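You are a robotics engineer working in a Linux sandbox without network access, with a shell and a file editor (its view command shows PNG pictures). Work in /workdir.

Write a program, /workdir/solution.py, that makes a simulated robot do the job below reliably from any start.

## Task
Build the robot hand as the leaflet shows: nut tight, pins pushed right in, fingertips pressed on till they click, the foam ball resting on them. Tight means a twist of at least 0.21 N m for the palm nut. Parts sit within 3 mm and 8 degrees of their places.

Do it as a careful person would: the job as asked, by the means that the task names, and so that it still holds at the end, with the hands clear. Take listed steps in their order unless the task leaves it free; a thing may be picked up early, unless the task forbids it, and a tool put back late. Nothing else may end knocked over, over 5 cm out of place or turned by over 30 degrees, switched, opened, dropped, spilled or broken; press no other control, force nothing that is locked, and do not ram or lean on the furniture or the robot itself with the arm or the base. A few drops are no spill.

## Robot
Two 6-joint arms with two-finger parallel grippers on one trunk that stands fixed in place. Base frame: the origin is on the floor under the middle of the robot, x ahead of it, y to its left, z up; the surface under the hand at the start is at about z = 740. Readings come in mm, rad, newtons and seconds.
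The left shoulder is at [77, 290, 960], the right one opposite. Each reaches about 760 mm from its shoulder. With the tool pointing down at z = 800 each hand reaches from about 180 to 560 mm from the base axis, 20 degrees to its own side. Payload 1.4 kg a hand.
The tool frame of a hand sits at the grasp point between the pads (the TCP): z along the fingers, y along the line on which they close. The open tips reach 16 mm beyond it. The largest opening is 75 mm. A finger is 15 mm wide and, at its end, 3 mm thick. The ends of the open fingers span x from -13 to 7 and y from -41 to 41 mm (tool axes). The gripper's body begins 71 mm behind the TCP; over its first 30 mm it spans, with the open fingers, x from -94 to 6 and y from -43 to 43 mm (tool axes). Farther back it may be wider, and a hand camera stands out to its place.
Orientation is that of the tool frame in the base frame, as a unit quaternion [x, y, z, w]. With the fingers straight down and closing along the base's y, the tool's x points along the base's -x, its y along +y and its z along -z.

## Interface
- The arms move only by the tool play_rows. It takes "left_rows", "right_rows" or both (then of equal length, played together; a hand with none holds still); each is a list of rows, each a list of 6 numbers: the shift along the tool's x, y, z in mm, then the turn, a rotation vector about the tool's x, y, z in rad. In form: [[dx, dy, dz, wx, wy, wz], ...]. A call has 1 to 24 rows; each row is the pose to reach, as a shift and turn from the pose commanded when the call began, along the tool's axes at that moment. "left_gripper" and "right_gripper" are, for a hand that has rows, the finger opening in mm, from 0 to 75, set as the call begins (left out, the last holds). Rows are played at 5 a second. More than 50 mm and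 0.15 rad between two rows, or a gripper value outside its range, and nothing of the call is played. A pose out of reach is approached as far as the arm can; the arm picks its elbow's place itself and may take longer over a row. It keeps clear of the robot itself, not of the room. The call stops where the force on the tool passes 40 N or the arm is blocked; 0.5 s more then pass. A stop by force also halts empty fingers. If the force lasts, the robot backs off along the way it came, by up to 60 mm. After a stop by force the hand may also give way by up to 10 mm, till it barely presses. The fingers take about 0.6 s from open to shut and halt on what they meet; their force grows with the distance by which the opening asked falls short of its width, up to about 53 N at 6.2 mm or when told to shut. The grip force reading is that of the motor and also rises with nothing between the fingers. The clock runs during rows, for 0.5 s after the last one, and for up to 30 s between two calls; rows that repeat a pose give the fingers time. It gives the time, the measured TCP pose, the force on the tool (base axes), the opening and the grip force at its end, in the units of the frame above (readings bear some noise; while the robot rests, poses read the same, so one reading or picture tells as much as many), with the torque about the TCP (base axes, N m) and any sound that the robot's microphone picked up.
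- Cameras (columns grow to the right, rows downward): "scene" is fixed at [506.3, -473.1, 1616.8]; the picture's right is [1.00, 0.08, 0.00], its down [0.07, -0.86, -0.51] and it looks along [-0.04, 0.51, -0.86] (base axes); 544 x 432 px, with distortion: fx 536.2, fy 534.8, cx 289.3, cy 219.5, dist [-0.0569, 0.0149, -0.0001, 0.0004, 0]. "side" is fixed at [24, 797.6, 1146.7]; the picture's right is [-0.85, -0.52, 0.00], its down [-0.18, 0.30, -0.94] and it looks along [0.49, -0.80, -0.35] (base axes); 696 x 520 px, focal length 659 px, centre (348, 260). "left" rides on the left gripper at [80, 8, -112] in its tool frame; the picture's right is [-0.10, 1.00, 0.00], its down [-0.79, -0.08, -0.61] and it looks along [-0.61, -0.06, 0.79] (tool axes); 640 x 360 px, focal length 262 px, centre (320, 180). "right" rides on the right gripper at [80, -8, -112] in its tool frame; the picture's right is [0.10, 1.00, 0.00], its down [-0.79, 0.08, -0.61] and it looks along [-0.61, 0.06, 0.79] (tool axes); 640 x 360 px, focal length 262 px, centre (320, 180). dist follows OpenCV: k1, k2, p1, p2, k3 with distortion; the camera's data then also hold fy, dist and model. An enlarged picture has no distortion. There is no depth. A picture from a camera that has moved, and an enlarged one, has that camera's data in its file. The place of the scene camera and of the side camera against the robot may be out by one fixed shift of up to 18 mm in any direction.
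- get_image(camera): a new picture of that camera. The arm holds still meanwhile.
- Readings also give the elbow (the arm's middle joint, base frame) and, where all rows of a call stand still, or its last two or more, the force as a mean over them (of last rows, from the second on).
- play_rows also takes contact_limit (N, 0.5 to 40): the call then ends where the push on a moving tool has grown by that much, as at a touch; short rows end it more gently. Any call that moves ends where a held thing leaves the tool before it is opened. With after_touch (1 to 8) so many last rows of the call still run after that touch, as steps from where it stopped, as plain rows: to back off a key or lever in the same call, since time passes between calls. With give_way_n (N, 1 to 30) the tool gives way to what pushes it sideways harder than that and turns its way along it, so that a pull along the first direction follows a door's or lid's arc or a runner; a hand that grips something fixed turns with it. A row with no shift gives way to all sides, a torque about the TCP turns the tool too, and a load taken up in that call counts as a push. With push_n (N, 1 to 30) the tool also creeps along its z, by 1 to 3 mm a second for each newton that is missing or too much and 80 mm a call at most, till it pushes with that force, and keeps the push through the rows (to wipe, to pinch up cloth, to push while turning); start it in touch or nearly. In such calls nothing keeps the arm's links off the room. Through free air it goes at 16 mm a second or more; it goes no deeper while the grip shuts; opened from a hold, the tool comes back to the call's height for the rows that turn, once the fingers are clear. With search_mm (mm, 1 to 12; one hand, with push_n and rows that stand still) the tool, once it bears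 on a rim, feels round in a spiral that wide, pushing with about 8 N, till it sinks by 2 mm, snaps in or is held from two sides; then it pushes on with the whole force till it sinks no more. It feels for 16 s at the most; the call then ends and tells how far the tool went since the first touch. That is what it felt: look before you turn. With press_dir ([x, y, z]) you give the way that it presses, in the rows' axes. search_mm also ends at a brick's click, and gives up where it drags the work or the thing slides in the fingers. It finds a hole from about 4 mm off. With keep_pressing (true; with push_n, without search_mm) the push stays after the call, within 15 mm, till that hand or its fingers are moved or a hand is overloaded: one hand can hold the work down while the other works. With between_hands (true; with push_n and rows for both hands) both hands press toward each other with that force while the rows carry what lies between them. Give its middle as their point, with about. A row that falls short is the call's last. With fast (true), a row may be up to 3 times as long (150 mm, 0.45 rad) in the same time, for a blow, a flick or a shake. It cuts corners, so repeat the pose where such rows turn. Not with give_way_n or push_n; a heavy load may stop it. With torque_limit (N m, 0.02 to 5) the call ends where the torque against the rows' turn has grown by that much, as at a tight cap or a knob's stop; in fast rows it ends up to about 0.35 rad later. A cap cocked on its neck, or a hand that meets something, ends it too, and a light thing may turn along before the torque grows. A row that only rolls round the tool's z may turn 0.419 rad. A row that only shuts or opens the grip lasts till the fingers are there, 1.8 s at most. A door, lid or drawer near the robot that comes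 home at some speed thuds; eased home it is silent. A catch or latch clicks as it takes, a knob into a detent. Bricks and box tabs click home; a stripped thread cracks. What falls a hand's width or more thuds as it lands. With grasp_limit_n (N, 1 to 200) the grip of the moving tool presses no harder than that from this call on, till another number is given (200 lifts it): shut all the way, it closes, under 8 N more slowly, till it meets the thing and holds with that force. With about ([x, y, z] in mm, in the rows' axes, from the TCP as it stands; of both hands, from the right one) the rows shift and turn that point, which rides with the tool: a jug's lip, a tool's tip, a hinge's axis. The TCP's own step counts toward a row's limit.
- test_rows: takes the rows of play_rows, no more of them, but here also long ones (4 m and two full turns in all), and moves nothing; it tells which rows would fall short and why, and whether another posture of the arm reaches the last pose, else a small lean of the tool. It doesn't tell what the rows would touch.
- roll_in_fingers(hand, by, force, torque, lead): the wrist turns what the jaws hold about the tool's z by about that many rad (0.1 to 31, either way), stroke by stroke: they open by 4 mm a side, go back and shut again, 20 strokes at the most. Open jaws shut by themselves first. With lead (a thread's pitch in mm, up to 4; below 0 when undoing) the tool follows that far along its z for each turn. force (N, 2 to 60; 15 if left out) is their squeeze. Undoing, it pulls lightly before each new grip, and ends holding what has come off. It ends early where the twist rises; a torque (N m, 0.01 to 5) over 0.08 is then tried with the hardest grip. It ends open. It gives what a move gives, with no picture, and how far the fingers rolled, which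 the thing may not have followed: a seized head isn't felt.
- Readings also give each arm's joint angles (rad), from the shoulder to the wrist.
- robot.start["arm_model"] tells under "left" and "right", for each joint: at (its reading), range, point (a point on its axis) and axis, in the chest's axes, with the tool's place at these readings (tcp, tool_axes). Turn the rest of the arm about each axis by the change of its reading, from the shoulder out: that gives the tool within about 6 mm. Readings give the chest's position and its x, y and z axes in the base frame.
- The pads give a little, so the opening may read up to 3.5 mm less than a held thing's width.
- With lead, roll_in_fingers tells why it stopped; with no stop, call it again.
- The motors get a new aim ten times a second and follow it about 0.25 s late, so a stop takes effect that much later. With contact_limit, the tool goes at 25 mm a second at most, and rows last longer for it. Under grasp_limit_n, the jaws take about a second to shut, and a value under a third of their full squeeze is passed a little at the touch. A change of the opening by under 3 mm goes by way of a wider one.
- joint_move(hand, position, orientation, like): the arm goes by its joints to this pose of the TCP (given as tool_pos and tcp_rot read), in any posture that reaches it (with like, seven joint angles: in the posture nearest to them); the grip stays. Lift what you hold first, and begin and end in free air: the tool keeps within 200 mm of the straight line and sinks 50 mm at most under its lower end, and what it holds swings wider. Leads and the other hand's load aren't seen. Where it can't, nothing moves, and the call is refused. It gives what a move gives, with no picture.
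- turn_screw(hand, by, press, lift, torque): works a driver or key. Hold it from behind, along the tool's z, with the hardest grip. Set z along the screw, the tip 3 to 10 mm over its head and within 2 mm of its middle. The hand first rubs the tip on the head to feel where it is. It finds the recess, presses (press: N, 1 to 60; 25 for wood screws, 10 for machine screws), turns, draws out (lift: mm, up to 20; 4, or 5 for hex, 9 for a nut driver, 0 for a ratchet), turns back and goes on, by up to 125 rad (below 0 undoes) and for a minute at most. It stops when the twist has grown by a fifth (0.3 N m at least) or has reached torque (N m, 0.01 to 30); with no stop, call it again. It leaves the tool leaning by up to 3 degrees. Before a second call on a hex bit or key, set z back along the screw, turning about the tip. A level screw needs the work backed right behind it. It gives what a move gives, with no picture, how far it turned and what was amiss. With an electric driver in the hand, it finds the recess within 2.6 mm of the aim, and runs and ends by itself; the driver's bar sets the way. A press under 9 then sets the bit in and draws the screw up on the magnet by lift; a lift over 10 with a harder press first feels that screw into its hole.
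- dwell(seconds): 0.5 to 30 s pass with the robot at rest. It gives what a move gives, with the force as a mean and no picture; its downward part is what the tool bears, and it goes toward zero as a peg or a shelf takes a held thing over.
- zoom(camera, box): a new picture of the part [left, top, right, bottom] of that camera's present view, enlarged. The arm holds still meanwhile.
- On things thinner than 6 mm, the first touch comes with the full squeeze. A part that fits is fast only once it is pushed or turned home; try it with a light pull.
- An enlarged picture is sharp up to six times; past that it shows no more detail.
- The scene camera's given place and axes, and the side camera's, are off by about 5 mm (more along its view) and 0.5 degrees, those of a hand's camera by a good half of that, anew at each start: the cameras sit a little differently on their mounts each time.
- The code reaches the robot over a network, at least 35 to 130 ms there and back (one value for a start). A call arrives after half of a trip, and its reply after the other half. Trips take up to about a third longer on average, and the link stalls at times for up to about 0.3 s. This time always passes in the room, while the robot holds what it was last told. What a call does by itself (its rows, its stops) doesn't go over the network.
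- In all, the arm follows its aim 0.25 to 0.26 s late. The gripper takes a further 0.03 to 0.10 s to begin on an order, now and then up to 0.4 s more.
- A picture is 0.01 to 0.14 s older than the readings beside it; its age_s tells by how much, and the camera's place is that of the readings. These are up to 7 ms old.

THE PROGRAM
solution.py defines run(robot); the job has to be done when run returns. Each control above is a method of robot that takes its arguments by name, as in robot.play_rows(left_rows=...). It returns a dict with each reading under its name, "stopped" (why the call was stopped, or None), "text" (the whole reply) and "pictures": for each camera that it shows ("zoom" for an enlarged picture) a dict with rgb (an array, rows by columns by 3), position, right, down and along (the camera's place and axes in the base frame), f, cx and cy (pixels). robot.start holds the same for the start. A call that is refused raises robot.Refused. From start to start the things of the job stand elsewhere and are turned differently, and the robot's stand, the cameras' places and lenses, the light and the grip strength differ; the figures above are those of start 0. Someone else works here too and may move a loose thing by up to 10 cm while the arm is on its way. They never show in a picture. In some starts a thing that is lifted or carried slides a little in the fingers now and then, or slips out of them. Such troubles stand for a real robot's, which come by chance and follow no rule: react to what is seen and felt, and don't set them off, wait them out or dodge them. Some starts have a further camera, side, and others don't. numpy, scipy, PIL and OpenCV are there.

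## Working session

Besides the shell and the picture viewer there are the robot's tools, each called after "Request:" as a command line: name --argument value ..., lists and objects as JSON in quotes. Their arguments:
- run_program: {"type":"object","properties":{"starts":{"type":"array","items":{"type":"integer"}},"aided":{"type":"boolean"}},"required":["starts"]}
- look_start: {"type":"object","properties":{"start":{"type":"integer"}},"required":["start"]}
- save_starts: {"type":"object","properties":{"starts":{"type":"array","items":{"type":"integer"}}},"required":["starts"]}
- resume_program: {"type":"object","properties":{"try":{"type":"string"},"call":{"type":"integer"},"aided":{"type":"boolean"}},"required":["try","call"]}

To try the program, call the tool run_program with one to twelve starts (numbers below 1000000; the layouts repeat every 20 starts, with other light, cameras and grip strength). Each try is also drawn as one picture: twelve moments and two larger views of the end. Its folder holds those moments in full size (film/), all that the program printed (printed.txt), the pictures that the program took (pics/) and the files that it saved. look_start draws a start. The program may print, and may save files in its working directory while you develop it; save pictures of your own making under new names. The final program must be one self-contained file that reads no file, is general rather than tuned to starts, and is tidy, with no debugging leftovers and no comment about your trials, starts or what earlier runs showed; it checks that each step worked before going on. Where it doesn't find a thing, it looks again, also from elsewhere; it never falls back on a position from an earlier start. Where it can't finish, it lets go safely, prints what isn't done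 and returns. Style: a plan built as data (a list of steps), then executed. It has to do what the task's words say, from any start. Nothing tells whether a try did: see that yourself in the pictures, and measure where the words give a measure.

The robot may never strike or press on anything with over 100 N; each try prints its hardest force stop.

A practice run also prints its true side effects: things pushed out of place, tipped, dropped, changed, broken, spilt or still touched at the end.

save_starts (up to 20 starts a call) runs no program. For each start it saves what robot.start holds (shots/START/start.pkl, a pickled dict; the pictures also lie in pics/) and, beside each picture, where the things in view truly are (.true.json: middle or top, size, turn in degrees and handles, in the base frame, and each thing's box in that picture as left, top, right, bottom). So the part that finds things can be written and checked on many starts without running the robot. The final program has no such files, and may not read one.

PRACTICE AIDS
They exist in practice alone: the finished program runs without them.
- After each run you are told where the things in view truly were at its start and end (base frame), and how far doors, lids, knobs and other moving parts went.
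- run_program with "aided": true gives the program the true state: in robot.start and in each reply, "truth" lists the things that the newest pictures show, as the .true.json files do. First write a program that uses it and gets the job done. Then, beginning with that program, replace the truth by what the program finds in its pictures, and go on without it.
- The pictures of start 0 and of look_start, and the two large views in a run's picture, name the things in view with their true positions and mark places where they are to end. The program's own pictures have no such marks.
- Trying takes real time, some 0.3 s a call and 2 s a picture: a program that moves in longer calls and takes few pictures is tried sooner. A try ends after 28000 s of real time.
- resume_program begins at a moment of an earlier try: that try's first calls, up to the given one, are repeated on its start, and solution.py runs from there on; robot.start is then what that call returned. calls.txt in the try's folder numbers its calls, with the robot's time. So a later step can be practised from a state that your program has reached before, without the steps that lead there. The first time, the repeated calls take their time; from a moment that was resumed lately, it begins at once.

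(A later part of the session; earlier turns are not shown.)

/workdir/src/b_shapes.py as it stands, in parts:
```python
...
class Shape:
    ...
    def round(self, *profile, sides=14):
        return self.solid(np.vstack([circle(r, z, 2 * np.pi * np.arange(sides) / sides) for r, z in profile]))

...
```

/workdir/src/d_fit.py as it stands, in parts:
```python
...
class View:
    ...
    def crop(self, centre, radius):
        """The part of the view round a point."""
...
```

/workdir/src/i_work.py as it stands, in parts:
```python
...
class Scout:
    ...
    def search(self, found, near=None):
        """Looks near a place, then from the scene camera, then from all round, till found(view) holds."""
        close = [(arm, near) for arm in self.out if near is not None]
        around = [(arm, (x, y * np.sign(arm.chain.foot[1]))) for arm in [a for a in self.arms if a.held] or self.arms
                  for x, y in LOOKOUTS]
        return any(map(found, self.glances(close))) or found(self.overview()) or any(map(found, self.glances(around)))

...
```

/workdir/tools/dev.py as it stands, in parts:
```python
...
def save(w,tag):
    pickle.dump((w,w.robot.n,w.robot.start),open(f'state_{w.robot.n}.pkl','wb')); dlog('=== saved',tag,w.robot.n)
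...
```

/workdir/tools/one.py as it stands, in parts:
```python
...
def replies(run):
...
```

Request:
run_program --starts '[234,235,236,237,238,239,240,241,248,252]'

```text
start 234: the program ran to its end; ended at 1332 s after 913 calls; force stops 0; side effects: none; picture: runs/049_start234/film.png
truly, at the start (base frame, mm): wrist base middle [363.0, 145.0, 787.0], turned 104.0 degrees; palm plate middle [560.0, 486.0, 755.0], turned 95.0 degrees; finger motor middle [423.0, 366.0, 764.0], turned 37.0 degrees; robot finger middle [544.0, 82.0, 795.0], turned 24.0 degrees; knuckle pin middle [336.0, 24.0, 748.0], turned -72.0 degrees; finger motor middle [321.0, 433.0, 764.0], turned -163.0 degrees; robot finger middle [568.0, 27.0, 795.0], turned 24.0 degrees; knuckle pin middle [408.0, 21.0, 748.0], turned -107.0 degrees; finger motor middle [402.0, 461.0, 764.0], turned -170.0 degrees; robot finger middle [593.0, -28.0, 795.0], turned 24.0 degrees; knuckle pin middle [317.0, -88.0, 748.0], turned -66.0 degrees; small foam ball middle [350.0, -274.0, 765.0], turned 68.0 degrees; fingertip middle [469.0, -6.0, 750.0], turned -109.0 degrees; fingertip middle [422.0, -39.0, 750.0], turned -101.0 degrees; fingertip middle [481.0, -125.0, 750.0], turned -32.0 degrees; palm nut middle [506.0, 304.0, 747.0], turned 147.0 degrees
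truly, at the end (base frame, mm): wrist base middle [399.0, 153.0, 787.0], turned 92.0 degrees; palm plate middle [404.0, 162.0, 827.0], turned -28.0 degrees; finger motor middle [376.0, 152.0, 794.0], turned 28.0 degrees; robot finger middle [421.0, 117.0, 867.0], turned -58.0 degrees; knuckle pin middle [433.0, 196.0, 832.0], turned 64.0 degrees; finger motor middle [410.0, 173.0, 794.0], turned -138.0 degrees; robot finger middle [419.0, 191.0, 867.0], turned 62.0 degrees; knuckle pin middle [419.0, 104.0, 833.0], turned -61.0 degrees; finger motor middle [411.0, 133.0, 794.0], turned 124.0 degrees; robot finger middle [356.0, 152.0, 867.0], turned -178.0 degrees; knuckle pin middle [346.0, 161.0, 832.0], turned -177.0 degrees; small foam ball middle [399.0, 153.0, 946.0], turned 98.0 degrees; fingertip middle [407.0, 169.0, 915.0], turned -48.0 degrees; fingertip middle [381.0, 153.0, 915.0], turned -106.0 degrees; fingertip middle [408.0, 138.0, 916.0], turned -27.0 degrees; palm nut middle [399.0, 153.0, 827.0], turned 55.0 degrees
put the palm plate on the wrist base: the palm plate is not where it was
The hand is built.

start 235: the program ran to its end; ended at 1609 s after 1050 calls; force stops 0; side effects: none; picture: runs/049_start235/film.png
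truly, at the start (base frame, mm): wrist base middle [504.0, 109.0, 787.0], turned 5.0 degrees; palm plate middle [397.0, 320.0, 755.0], turned -180.0 degrees; finger motor middle [586.0, 434.0, 764.0], turned 79.0 degrees; robot finger middle [546.0, -89.0, 795.0], turned -23.0 degrees; knuckle pin middle [283.0, 7.0, 748.0], turned -59.0 degrees; finger motor middle [362.0, 442.0, 764.0], turned -80.0 degrees; robot finger middle [522.0, -145.0, 795.0], turned -23.0 degrees; knuckle pin middle [323.0, -86.0, 748.0], turned -79.0 degrees; finger motor middle [497.0, 209.0, 764.0], turned 67.0 degrees; robot finger middle [499.0, -200.0, 795.0], turned -23.0 degrees; knuckle pin middle [347.0, -22.0, 748.0], turned -100.0 degrees; small foam ball middle [356.0, -333.0, 765.0], turned -24.0 degrees; fingertip middle [534.0, 4.0, 750.0], turned 91.0 degrees; fingertip middle [497.0, 3.0, 750.0], turned -109.0 degrees; fingertip middle [399.0, -29.0, 750.0], turned -53.0 degrees; palm nut middle [463.0, 493.0, 747.0], turned -75.0 degrees
truly, at the end (base frame, mm): wrist base middle [340.0, 29.0, 787.0], turned -17.0 degrees; palm plate middle [329.0, 27.0, 827.0], turned 102.0 degrees; finger motor middle [347.0, 51.0, 794.0], turned -39.0 degrees; robot finger middle [352.0, 70.0, 867.0], turned 72.0 degrees; knuckle pin middle [286.0, 27.0, 832.0], turned -166.0 degrees; finger motor middle [317.0, 24.0, 794.0], turned 105.0 degrees; robot finger middle [298.0, 20.0, 867.0], turned -168.0 degrees; knuckle pin middle [369.0, -16.0, 832.0], turned -47.0 degrees; finger motor middle [355.0, 12.0, 794.0], turned 28.0 degrees; robot finger middle [368.0, -2.0, 867.0], turned -48.0 degrees; knuckle pin middle [365.0, 78.0, 833.0], turned 74.0 degrees; small foam ball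 middle [339.0, 29.0, 946.0], turned 79.0 degrees; fingertip middle [352.0, 16.0, 916.0], turned 67.0 degrees; fingertip middle [345.0, 46.0, 915.0], turned -82.0 degrees; fingertip middle [323.0, 25.0, 915.0], turned 0.0 degrees; palm nut middle [340.0, 29.0, 827.0], turned -176.0 degrees
put the palm plate on the wrist base: the left arm stopped in row 9 (left hand): the held thing left the tool; the commanded pose is now the measured one
The hand is built.

start 236: the program ran to its end; ended at 1701 s after 1101 calls; force stops 0; side effects: none; picture: runs/049_start236/film.png
truly, at the start (base frame, mm): wrist base middle [345.0, 163.0, 787.0], turned -72.0 degrees; palm plate middle [441.0, 337.0, 755.0], turned 84.0 degrees; finger motor middle [597.0, 222.0, 764.0], turned -175.0 degrees; robot finger middle [587.0, 1.0, 795.0], turned -9.0 degrees; knuckle pin middle [317.0, 31.0, 748.0], turned -81.0 degrees; finger motor middle [325.0, 368.0, 764.0], turned 52.0 degrees; robot finger middle [578.0, -59.0, 795.0], turned -9.0 degrees; knuckle pin middle [427.0, -75.0, 748.0], turned -96.0 degrees; finger motor middle [524.0, 131.0, 764.0], turned 78.0 degrees; robot finger middle [568.0, -118.0, 795.0], turned -9.0 degrees; knuckle pin middle [335.0, -17.0, 748.0], turned -115.0 degrees; small foam ball middle [479.0, -151.0, 766.0], turned -95.0 degrees; fingertip middle [432.0, 27.0, 750.0], turned 174.0 degrees; fingertip middle [481.0, 77.0, 750.0], turned -74.0 degrees; fingertip middle [442.0, -6.0, 750.0], turned 88.0 degrees; palm nut middle [542.0, 451.0, 747.0], turned 39.0 degrees
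truly, at the end (base frame, mm): wrist base middle [362.0, 134.0, 787.0], turned -33.0 degrees; palm plate middle [351.0, 135.0, 827.0], turned 87.0 degrees; finger motor middle [338.0, 135.0, 794.0], turned -170.0 degrees; robot finger middle [381.0, 96.0, 867.0], turned -63.0 degrees; knuckle pin middle [309.0, 147.0, 832.0], turned 177.0 degrees; finger motor middle [372.0, 114.0, 794.0], turned -19.0 degrees; robot finger middle [385.0, 170.0, 867.0], turned 57.0 degrees; knuckle pin middle [399.0, 173.0, 833.0], turned 57.0 degrees; finger motor middle [374.0, 154.0, 794.0], turned 70.0 degrees; robot finger middle [319.0, 137.0, 867.0], turned 177.0 degrees; knuckle pin middle [377.0, 82.0, 832.0], turned -63.0 degrees; small foam ball middle [362.0, 134.0, 946.0], turned -55.0 degrees; fingertip middle [370.0, 118.0, 915.0], turned -94.0 degrees; fingertip middle [344.0, 135.0, 916.0], turned -10.0 degrees; fingertip middle [371.0, 149.0, 915.0], turned 166.0 degrees; palm nut middle [362.0, 134.0, 827.0], turned 113.0 degrees
take the arms' bearings there: the right hand does not see the wrist base
put the palm nut on the palm plate: the left arm stopped in row 15 (left hand): the held thing left the tool; the commanded pose is now the measured one
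The hand is built.

start 237: the program ran to its end; ended at 1470 s after 996 calls; force stops 0; side effects: none; picture: runs/049_start237/film.png
truly, at the start (base frame, mm): wrist base middle [516.0, -12.0, 787.0], turned 176.0 degrees; palm plate middle [336.0, 208.0, 755.0], turned -105.0 degrees; finger motor middle [549.0, 288.0, 764.0], turned 38.0 degrees; robot finger middle [545.0, -149.0, 795.0], turned -10.0 degrees; knuckle pin middle [350.0, -18.0, 748.0], turned -89.0 degrees; finger motor middle [538.0, 214.0, 764.0], turned -2.0 degrees; robot finger middle [535.0, -209.0, 795.0], turned -10.0 degrees; knuckle pin middle [379.0, -157.0, 748.0], turned -59.0 degrees; finger motor middle [636.0, 194.0, 764.0], turned 14.0 degrees; robot finger middle [525.0, -268.0, 795.0], turned -10.0 degrees; knuckle pin middle [284.0, -122.0, 748.0], turned -104.0 degrees; small foam ball middle [296.0, -384.0, 765.0], turned 116.0 degrees; fingertip middle [419.0, -92.0, 750.0], turned 175.0 degrees; fingertip middle [450.0, -162.0, 750.0], turned -67.0 degrees; fingertip middle [364.0, -240.0, 750.0], turned -97.0 degrees; palm nut middle [620.0, 93.0, 747.0], turned 25.0 degrees
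truly, at the end (base frame, mm): wrist base middle [338.0, 11.0, 787.0], turned -136.0 degrees; palm plate middle [346.0, 3.0, 827.0], turned -136.0 degrees; finger motor middle [316.0, 6.0, 794.0], turned -7.0 degrees; robot finger middle [350.0, 52.0, 867.0], turned 74.0 degrees; knuckle pin middle [284.0, 7.0, 833.0], turned -164.0 degrees; finger motor middle [344.0, 34.0, 794.0], turned 158.0 degrees; robot finger middle [368.0, -20.0, 867.0], turned -46.0 degrees; knuckle pin middle [369.0, -34.0, 832.0], turned -44.0 degrees; finger motor middle [354.0, -5.0, 794.0], turned -11.0 degrees; robot finger middle [297.0, 1.0, 867.0], turned -166.0 degrees; knuckle pin middle [362.0, 59.0, 832.0], turned 75.0 degrees; small foam ball middle [338.0, 11.0, 946.0], turned -154.0 degrees; fingertip middle [343.0, 28.0, 915.0], turned -92.0 degrees; fingertip middle [322.0, 7.0, 915.0], turned -23.0 degrees; fingertip middle [351.0, -2.0, 916.0], turned -92.0 degrees; palm nut middle [338.0, 11.0, 827.0], turned -73.0 degrees
The hand is built.

start 238: the program ran to its end; ended at 1490 s after 996 calls; force stops 0; side effects: none; picture: runs/049_start238/film.png
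truly, at the start (base frame, mm): wrist base middle [380.0, 134.0, 787.0], turned 153.0 degrees; palm plate middle [502.0, 345.0, 755.0], turned -137.0 degrees; finger motor middle [627.0, 322.0, 764.0], turned -85.0 degrees; robot finger middle [560.0, -41.0, 795.0], turned 14.0 degrees; knuckle pin middle [347.0, 12.0, 748.0], turned -98.0 degrees; finger motor middle [524.0, 111.0, 764.0], turned 86.0 degrees; robot finger middle [574.0, -100.0, 795.0], turned 14.0 degrees; knuckle pin middle [413.0, -34.0, 748.0], turned -72.0 degrees; finger motor middle [572.0, 206.0, 764.0], turned -84.0 degrees; robot finger middle [588.0, -158.0, 795.0], turned 14.0 degrees; knuckle pin middle [387.0, -144.0, 748.0], turned -119.0 degrees; small foam ball middle [556.0, -300.0, 765.0], turned -113.0 degrees; fingertip middle [601.0, 35.0, 750.0], turned -29.0 degrees; fingertip middle [418.0, -88.0, 750.0], turned -110.0 degrees; fingertip middle [498.0, -161.0, 750.0], turned 125.0 degrees; palm nut middle [370.0, 368.0, 747.0], turned -55.0 degrees
truly, at the end (base frame, mm): wrist base middle [360.0, 45.0, 787.0], turned 120.0 degrees; palm plate middle [351.0, 40.0, 827.0], turned 120.0 degrees; finger motor middle [360.0, 68.0, 794.0], turned -150.0 degrees; robot finger middle [360.0, 87.0, 867.0], turned 90.0 degrees; knuckle pin middle [401.0, 10.0, 832.0], turned -29.0 degrees; finger motor middle [381.0, 34.0, 794.0], turned 56.0 degrees; robot finger middle [397.0, 23.0, 867.0], turned -30.0 degrees; knuckle pin middle [370.0, 98.0, 833.0], turned 90.0 degrees; finger motor middle [341.0, 34.0, 794.0], turned -152.0 degrees; robot finger middle [323.0, 24.0, 867.0], turned -150.0 degrees; knuckle pin middle [309.0, 27.0, 832.0], turned -149.0 degrees; small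 foam ball middle [360.0, 45.0, 946.0], turned -68.0 degrees; fingertip middle [375.0, 36.0, 916.0], turned -24.0 degrees; fingertip middle [345.0, 36.0, 915.0], turned -146.0 degrees; fingertip middle [360.0, 62.0, 915.0], turned -159.0 degrees; palm nut middle [360.0, 45.0, 827.0], turned -137.0 degrees
put the second motor on the wrist base: the motor is not where it was
The hand is built.

start 239: the program ran to its end; ended at 1405 s after 948 calls; force stops 0; side effects: none; picture: runs/049_start239/film.png
truly, at the start (base frame, mm): wrist base middle [371.0, 275.0, 787.0], turned 157.0 degrees; palm plate middle [283.0, 476.0, 755.0], turned -168.0 degrees; finger motor middle [270.0, 142.0, 764.0], turned 171.0 degrees; robot finger middle [479.0, -10.0, 795.0], turned 1.0 degrees; knuckle pin middle [358.0, 108.0, 748.0], turned -86.0 degrees; finger motor middle [549.0, 167.0, 764.0], turned 86.0 degrees; robot finger middle [480.0, -70.0, 795.0], turned 1.0 degrees; knuckle pin middle [211.0, 40.0, 748.0], turned -88.0 degrees; finger motor middle [547.0, 227.0, 764.0], turned 171.0 degrees; robot finger middle [482.0, -129.0, 795.0], turned 1.0 degrees; knuckle pin middle [275.0, 22.0, 748.0], turned -108.0 degrees; small foam ball middle [374.0, -200.0, 765.0], turned -37.0 degrees; fingertip middle [448.0, 136.0, 750.0], turned 133.0 degrees; fingertip middle [439.0, 96.0, 750.0], turned -98.0 degrees; fingertip middle [345.0, 6.0, 750.0], turned 122.0 degrees; palm nut middle [449.0, 558.0, 747.0], turned -122.0 degrees
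truly, at the end (base frame, mm): wrist base middle [371.0, 197.0, 787.0], turned 95.0 degrees; palm plate middle [361.0, 196.0, 827.0], turned 95.0 degrees; finger motor middle [385.0, 178.0, 794.0], turned 174.0 degrees; robot finger middle [329.0, 193.0, 867.0], turned -175.0 degrees; knuckle pin middle [317.0, 202.0, 832.0], turned -173.0 degrees; finger motor middle [348.0, 195.0, 794.0], turned 113.0 degrees; robot finger middle [396.0, 162.0, 867.0], turned -55.0 degrees; knuckle pin middle [402.0, 241.0, 833.0], turned 66.0 degrees; finger motor middle [381.0, 218.0, 794.0], turned 121.0 degrees; robot finger middle [389.0, 235.0, 867.0], turned 65.0 degrees; knuckle pin middle [394.0, 148.0, 832.0], turned -54.0 degrees; small foam ball middle [371.0, 196.0, 946.0], turned 16.0 degrees; fingertip middle [381.0, 182.0, 916.0], turned -38.0 degrees; fingertip middle [379.0, 212.0, 915.0], turned -15.0 degrees; fingertip middle [354.0, 195.0, 915.0], turned 122.0 degrees; palm nut middle [371.0, 197.0, 827.0], turned -178.0 degrees
The hand is built.

start 240: the program ran to its end; ended at 1552 s after 1018 calls; force stops 0; side effects: none; picture: runs/049_start240/film.png
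truly, at the start (base frame, mm): wrist base middle [560.0, 70.0, 787.0], turned -113.0 degrees; palm plate middle [326.0, 248.0, 755.0], turned 83.0 degrees; finger motor middle [504.0, 244.0, 764.0], turned 129.0 degrees; robot finger middle [526.0, -141.0, 795.0], turned 10.0 degrees; knuckle pin middle [338.0, 3.0, 748.0], turned -55.0 degrees; finger motor middle [309.0, 103.0, 764.0], turned -2.0 degrees; robot finger middle [536.0, -200.0, 795.0], turned 10.0 degrees; knuckle pin middle [290.0, -61.0, 748.0], turned -111.0 degrees; finger motor middle [538.0, 376.0, 764.0], turned -88.0 degrees; robot finger middle [546.0, -259.0, 795.0], turned 10.0 degrees; knuckle pin middle [314.0, -139.0, 748.0], turned -114.0 degrees; small foam ball middle [291.0, -276.0, 765.0], turned -91.0 degrees; fingertip middle [536.0, -41.0, 750.0], turned 130.0 degrees; fingertip middle [442.0, -119.0, 750.0], turned 89.0 degrees; fingertip middle [328.0, -187.0, 750.0], turned -76.0 degrees; palm nut middle [418.0, 434.0, 747.0], turned 75.0 degrees
truly, at the end (base frame, mm): wrist base middle [346.0, -8.0, 787.0], turned -134.0 degrees; palm plate middle [348.0, 3.0, 827.0], turned -14.0 degrees; finger motor middle [362.0, -23.0, 794.0], turned 96.0 degrees; robot finger middle [355.0, 34.0, 867.0], turned 76.0 degrees; knuckle pin middle [368.0, 42.0, 832.0], turned 75.0 degrees; finger motor middle [351.0, 15.0, 794.0], turned -47.0 degrees; robot finger middle [376.0, -36.0, 867.0], turned -44.0 degrees; knuckle pin middle [377.0, -51.0, 833.0], turned -43.0 degrees; finger motor middle [323.0, -14.0, 794.0], turned 140.0 degrees; robot finger middle [304.0, -18.0, 867.0], turned -164.0 degrees; knuckle pin middle [291.0, -12.0, 832.0], turned -163.0 degrees; small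 foam ball middle [345.0, -7.0, 946.0], turned 69.0 degrees; fingertip middle [349.0, 10.0, 915.0], turned 178.0 degrees; fingertip middle [328.0, -11.0, 915.0], turned 125.0 degrees; fingertip middle [358.0, -19.0, 915.0], turned -61.0 degrees; palm nut middle [346.0, -7.0, 827.0], turned -10.0 degrees
The hand is built.

start 241: the program ran to its end; ended at 1711 s after 1165 calls; force stops 0; side effects: none; picture: runs/049_start241/film.png
truly, at the start (base frame, mm): wrist base middle [464.0, 92.0, 787.0], turned 76.0 degrees; palm plate middle [667.0, 316.0, 755.0], turned 132.0 degrees; finger motor middle [597.0, -92.0, 764.0], turned -58.0 degrees; robot finger middle [521.0, -202.0, 795.0], turned -32.0 degrees; knuckle pin middle [395.0, -14.0, 748.0], turned -158.0 degrees; finger motor middle [585.0, -6.0, 764.0], turned 117.0 degrees; robot finger middle [489.0, -253.0, 795.0], turned -32.0 degrees; knuckle pin middle [346.0, -34.0, 748.0], turned -135.0 degrees; finger motor middle [797.0, 188.0, 764.0], turned -94.0 degrees; robot finger middle [457.0, -304.0, 795.0], turned -32.0 degrees; knuckle pin middle [359.0, -106.0, 748.0], turned -120.0 degrees; small foam ball middle [370.0, -342.0, 765.0], turned -50.0 degrees; fingertip middle [661.0, -91.0, 750.0], turned 11.0 degrees; fingertip middle [534.0, -58.0, 750.0], turned -104.0 degrees; fingertip middle [422.0, -183.0, 750.0], turned -85.0 degrees; palm nut middle [597.0, 188.0, 747.0], turned 158.0 degrees
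truly, at the end (base frame, mm): wrist base middle [375.0, -36.0, 787.0], turned 75.0 degrees; palm plate middle [365.0, -34.0, 827.0], turned 74.0 degrees; finger motor middle [381.0, -58.0, 794.0], turned 14.0 degrees; robot finger middle [405.0, -7.0, 867.0], turned 44.0 degrees; knuckle pin middle [419.0, -7.0, 833.0], turned 42.0 degrees; finger motor middle [391.0, -20.0, 794.0], turned 152.0 degrees; robot finger middle [385.0, -78.0, 867.0], turned -76.0 degrees; knuckle pin middle [326.0, -13.0, 832.0], turned 167.0 degrees; finger motor middle [353.0, -30.0, 794.0], turned 20.0 degrees; robot finger middle [334.0, -25.0, 867.0], turned 164.0 degrees; knuckle pin middle [379.0, -90.0, 832.0], turned -75.0 degrees; small foam ball middle [375.0, -37.0, 946.0], turned 6.0 degrees; fingertip middle [387.0, -24.0, 916.0], turned 52.0 degrees; fingertip middle [379.0, -53.0, 915.0], turned -46.0 degrees; fingertip middle [358.0, -32.0, 916.0], turned -74.0 degrees; palm nut middle [375.0, -36.0, 827.0], turned 92.0 degrees
stand the wrist base within reach: the motor had to be dragged within reach
stand the wrist base within reach: the motor had to be dragged within reach
stand the wrist base within reach: the motor had to be dragged within reach
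stand the wrist base within reach: the motor had to be dragged within reach
stand the wrist base within reach: the motor had to be dragged within reach
put the third finger on the palm plate: the finger is not where it was
The hand is built.

start 248: the program ran to its end; ended at 1372 s after 971 calls; force stops 0; side effects: none; picture: runs/049_start248/film.png
truly, at the start (base frame, mm): wrist base middle [455.0, 145.0, 787.0], turned -134.0 degrees; palm plate middle [274.0, 253.0, 755.0], turned -12.0 degrees; finger motor middle [407.0, 305.0, 764.0], turned 66.0 degrees; robot finger middle [503.0, -11.0, 795.0], turned -8.0 degrees; knuckle pin middle [222.0, 106.0, 748.0], turned -121.0 degrees; finger motor middle [391.0, 439.0, 764.0], turned 56.0 degrees; robot finger middle [495.0, -70.0, 795.0], turned -8.0 degrees; knuckle pin middle [355.0, 15.0, 748.0], turned -94.0 degrees; finger motor middle [240.0, 414.0, 764.0], turned 46.0 degrees; robot finger middle [487.0, -130.0, 795.0], turned -8.0 degrees; knuckle pin middle [302.0, -107.0, 748.0], turned -66.0 degrees; small foam ball middle [341.0, -203.0, 766.0], turned -93.0 degrees; fingertip middle [308.0, 79.0, 750.0], turned -171.0 degrees; fingertip middle [301.0, 27.0, 750.0], turned -105.0 degrees; fingertip middle [404.0, -141.0, 750.0], turned 10.0 degrees; palm nut middle [300.0, 366.0, 747.0], turned 29.0 degrees
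truly, at the end (base frame, mm): wrist base middle [384.0, 166.0, 787.0], turned 164.0 degrees; palm plate middle [377.0, 174.0, 827.0], turned 44.0 degrees; finger motor middle [367.0, 183.0, 794.0], turned 29.0 degrees; robot finger middle [355.0, 197.0, 867.0], turned 134.0 degrees; knuckle pin middle [355.0, 211.0, 832.0], turned 132.0 degrees; finger motor middle [378.0, 144.0, 794.0], turned -54.0 degrees; robot finger middle [373.0, 125.0, 867.0], turned -106.0 degrees; knuckle pin middle [361.0, 118.0, 832.0], turned -107.0 degrees; finger motor middle [406.0, 171.0, 794.0], turned -6.0 degrees; robot finger middle [425.0, 177.0, 867.0], turned 14.0 degrees; knuckle pin middle [438.0, 170.0, 833.0], turned 14.0 degrees; small foam ball middle [384.0, 166.0, 946.0], turned -50.0 degrees; fingertip middle [372.0, 179.0, 916.0], turned -62.0 degrees; fingertip middle [379.0, 149.0, 916.0], turned -158.0 degrees; fingertip middle [401.0, 170.0, 915.0], turned 77.0 degrees; palm nut middle [384.0, 166.0, 827.0], turned -1.0 degrees
The hand is built.

start 252: the program ran to its end; ended at 1576 s after 1002 calls; force stops 0; side effects: none; picture: runs/049_start252/film.png
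truly, at the start (base frame, mm): wrist base middle [493.0, 264.0, 787.0], turned -113.0 degrees; palm plate middle [296.0, 351.0, 755.0], turned 173.0 degrees; finger motor middle [260.0, 206.0, 764.0], turned -29.0 degrees; robot finger middle [524.0, -31.0, 795.0], turned 9.0 degrees; knuckle pin middle [234.0, 57.0, 748.0], turned -127.0 degrees; finger motor middle [476.0, 457.0, 764.0], turned 106.0 degrees; robot finger middle [534.0, -90.0, 795.0], turned 9.0 degrees; knuckle pin middle [417.0, -27.0, 748.0], turned -96.0 degrees; finger motor middle [327.0, 517.0, 764.0], turned -19.0 degrees; robot finger middle [544.0, -149.0, 795.0], turned 9.0 degrees; knuckle pin middle [254.0, -33.0, 748.0], turned -60.0 degrees; small foam ball middle [492.0, -254.0, 765.0], turned 153.0 degrees; fingertip middle [345.0, 25.0, 750.0], turned 47.0 degrees; fingertip middle [435.0, 66.0, 750.0], turned -4.0 degrees; fingertip middle [409.0, -112.0, 750.0], turned 174.0 degrees; palm nut middle [412.0, 586.0, 747.0], turned -15.0 degrees
truly, at the end (base frame, mm): wrist base middle [373.0, 53.0, 787.0], turned -113.0 degrees; palm plate middle [383.0, 48.0, 827.0], turned -113.0 degrees; finger motor middle [355.0, 39.0, 794.0], turned -104.0 degrees; robot finger middle [339.0, 27.0, 867.0], turned -143.0 degrees; knuckle pin middle [418.0, 23.0, 832.0], turned -23.0 degrees; finger motor middle [394.0, 43.0, 794.0], turned 44.0 degrees; robot finger middle [412.0, 36.0, 867.0], turned -23.0 degrees; knuckle pin middle [377.0, 106.0, 832.0], turned 95.0 degrees; finger motor middle [370.0, 75.0, 794.0], turned -134.0 degrees; robot finger middle [368.0, 95.0, 867.0], turned 97.0 degrees; knuckle pin middle [325.0, 29.0, 833.0], turned -144.0 degrees; small foam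 ball middle [373.0, 53.0, 946.0], turned -157.0 degrees; fingertip middle [360.0, 42.0, 915.0], turned 148.0 degrees; fingertip middle [371.0, 70.0, 915.0], turned 7.0 degrees; fingertip middle [389.0, 46.0, 915.0], turned -173.0 degrees; palm nut middle [373.0, 53.0, 827.0], turned -130.0 degrees
The hand is built.
```

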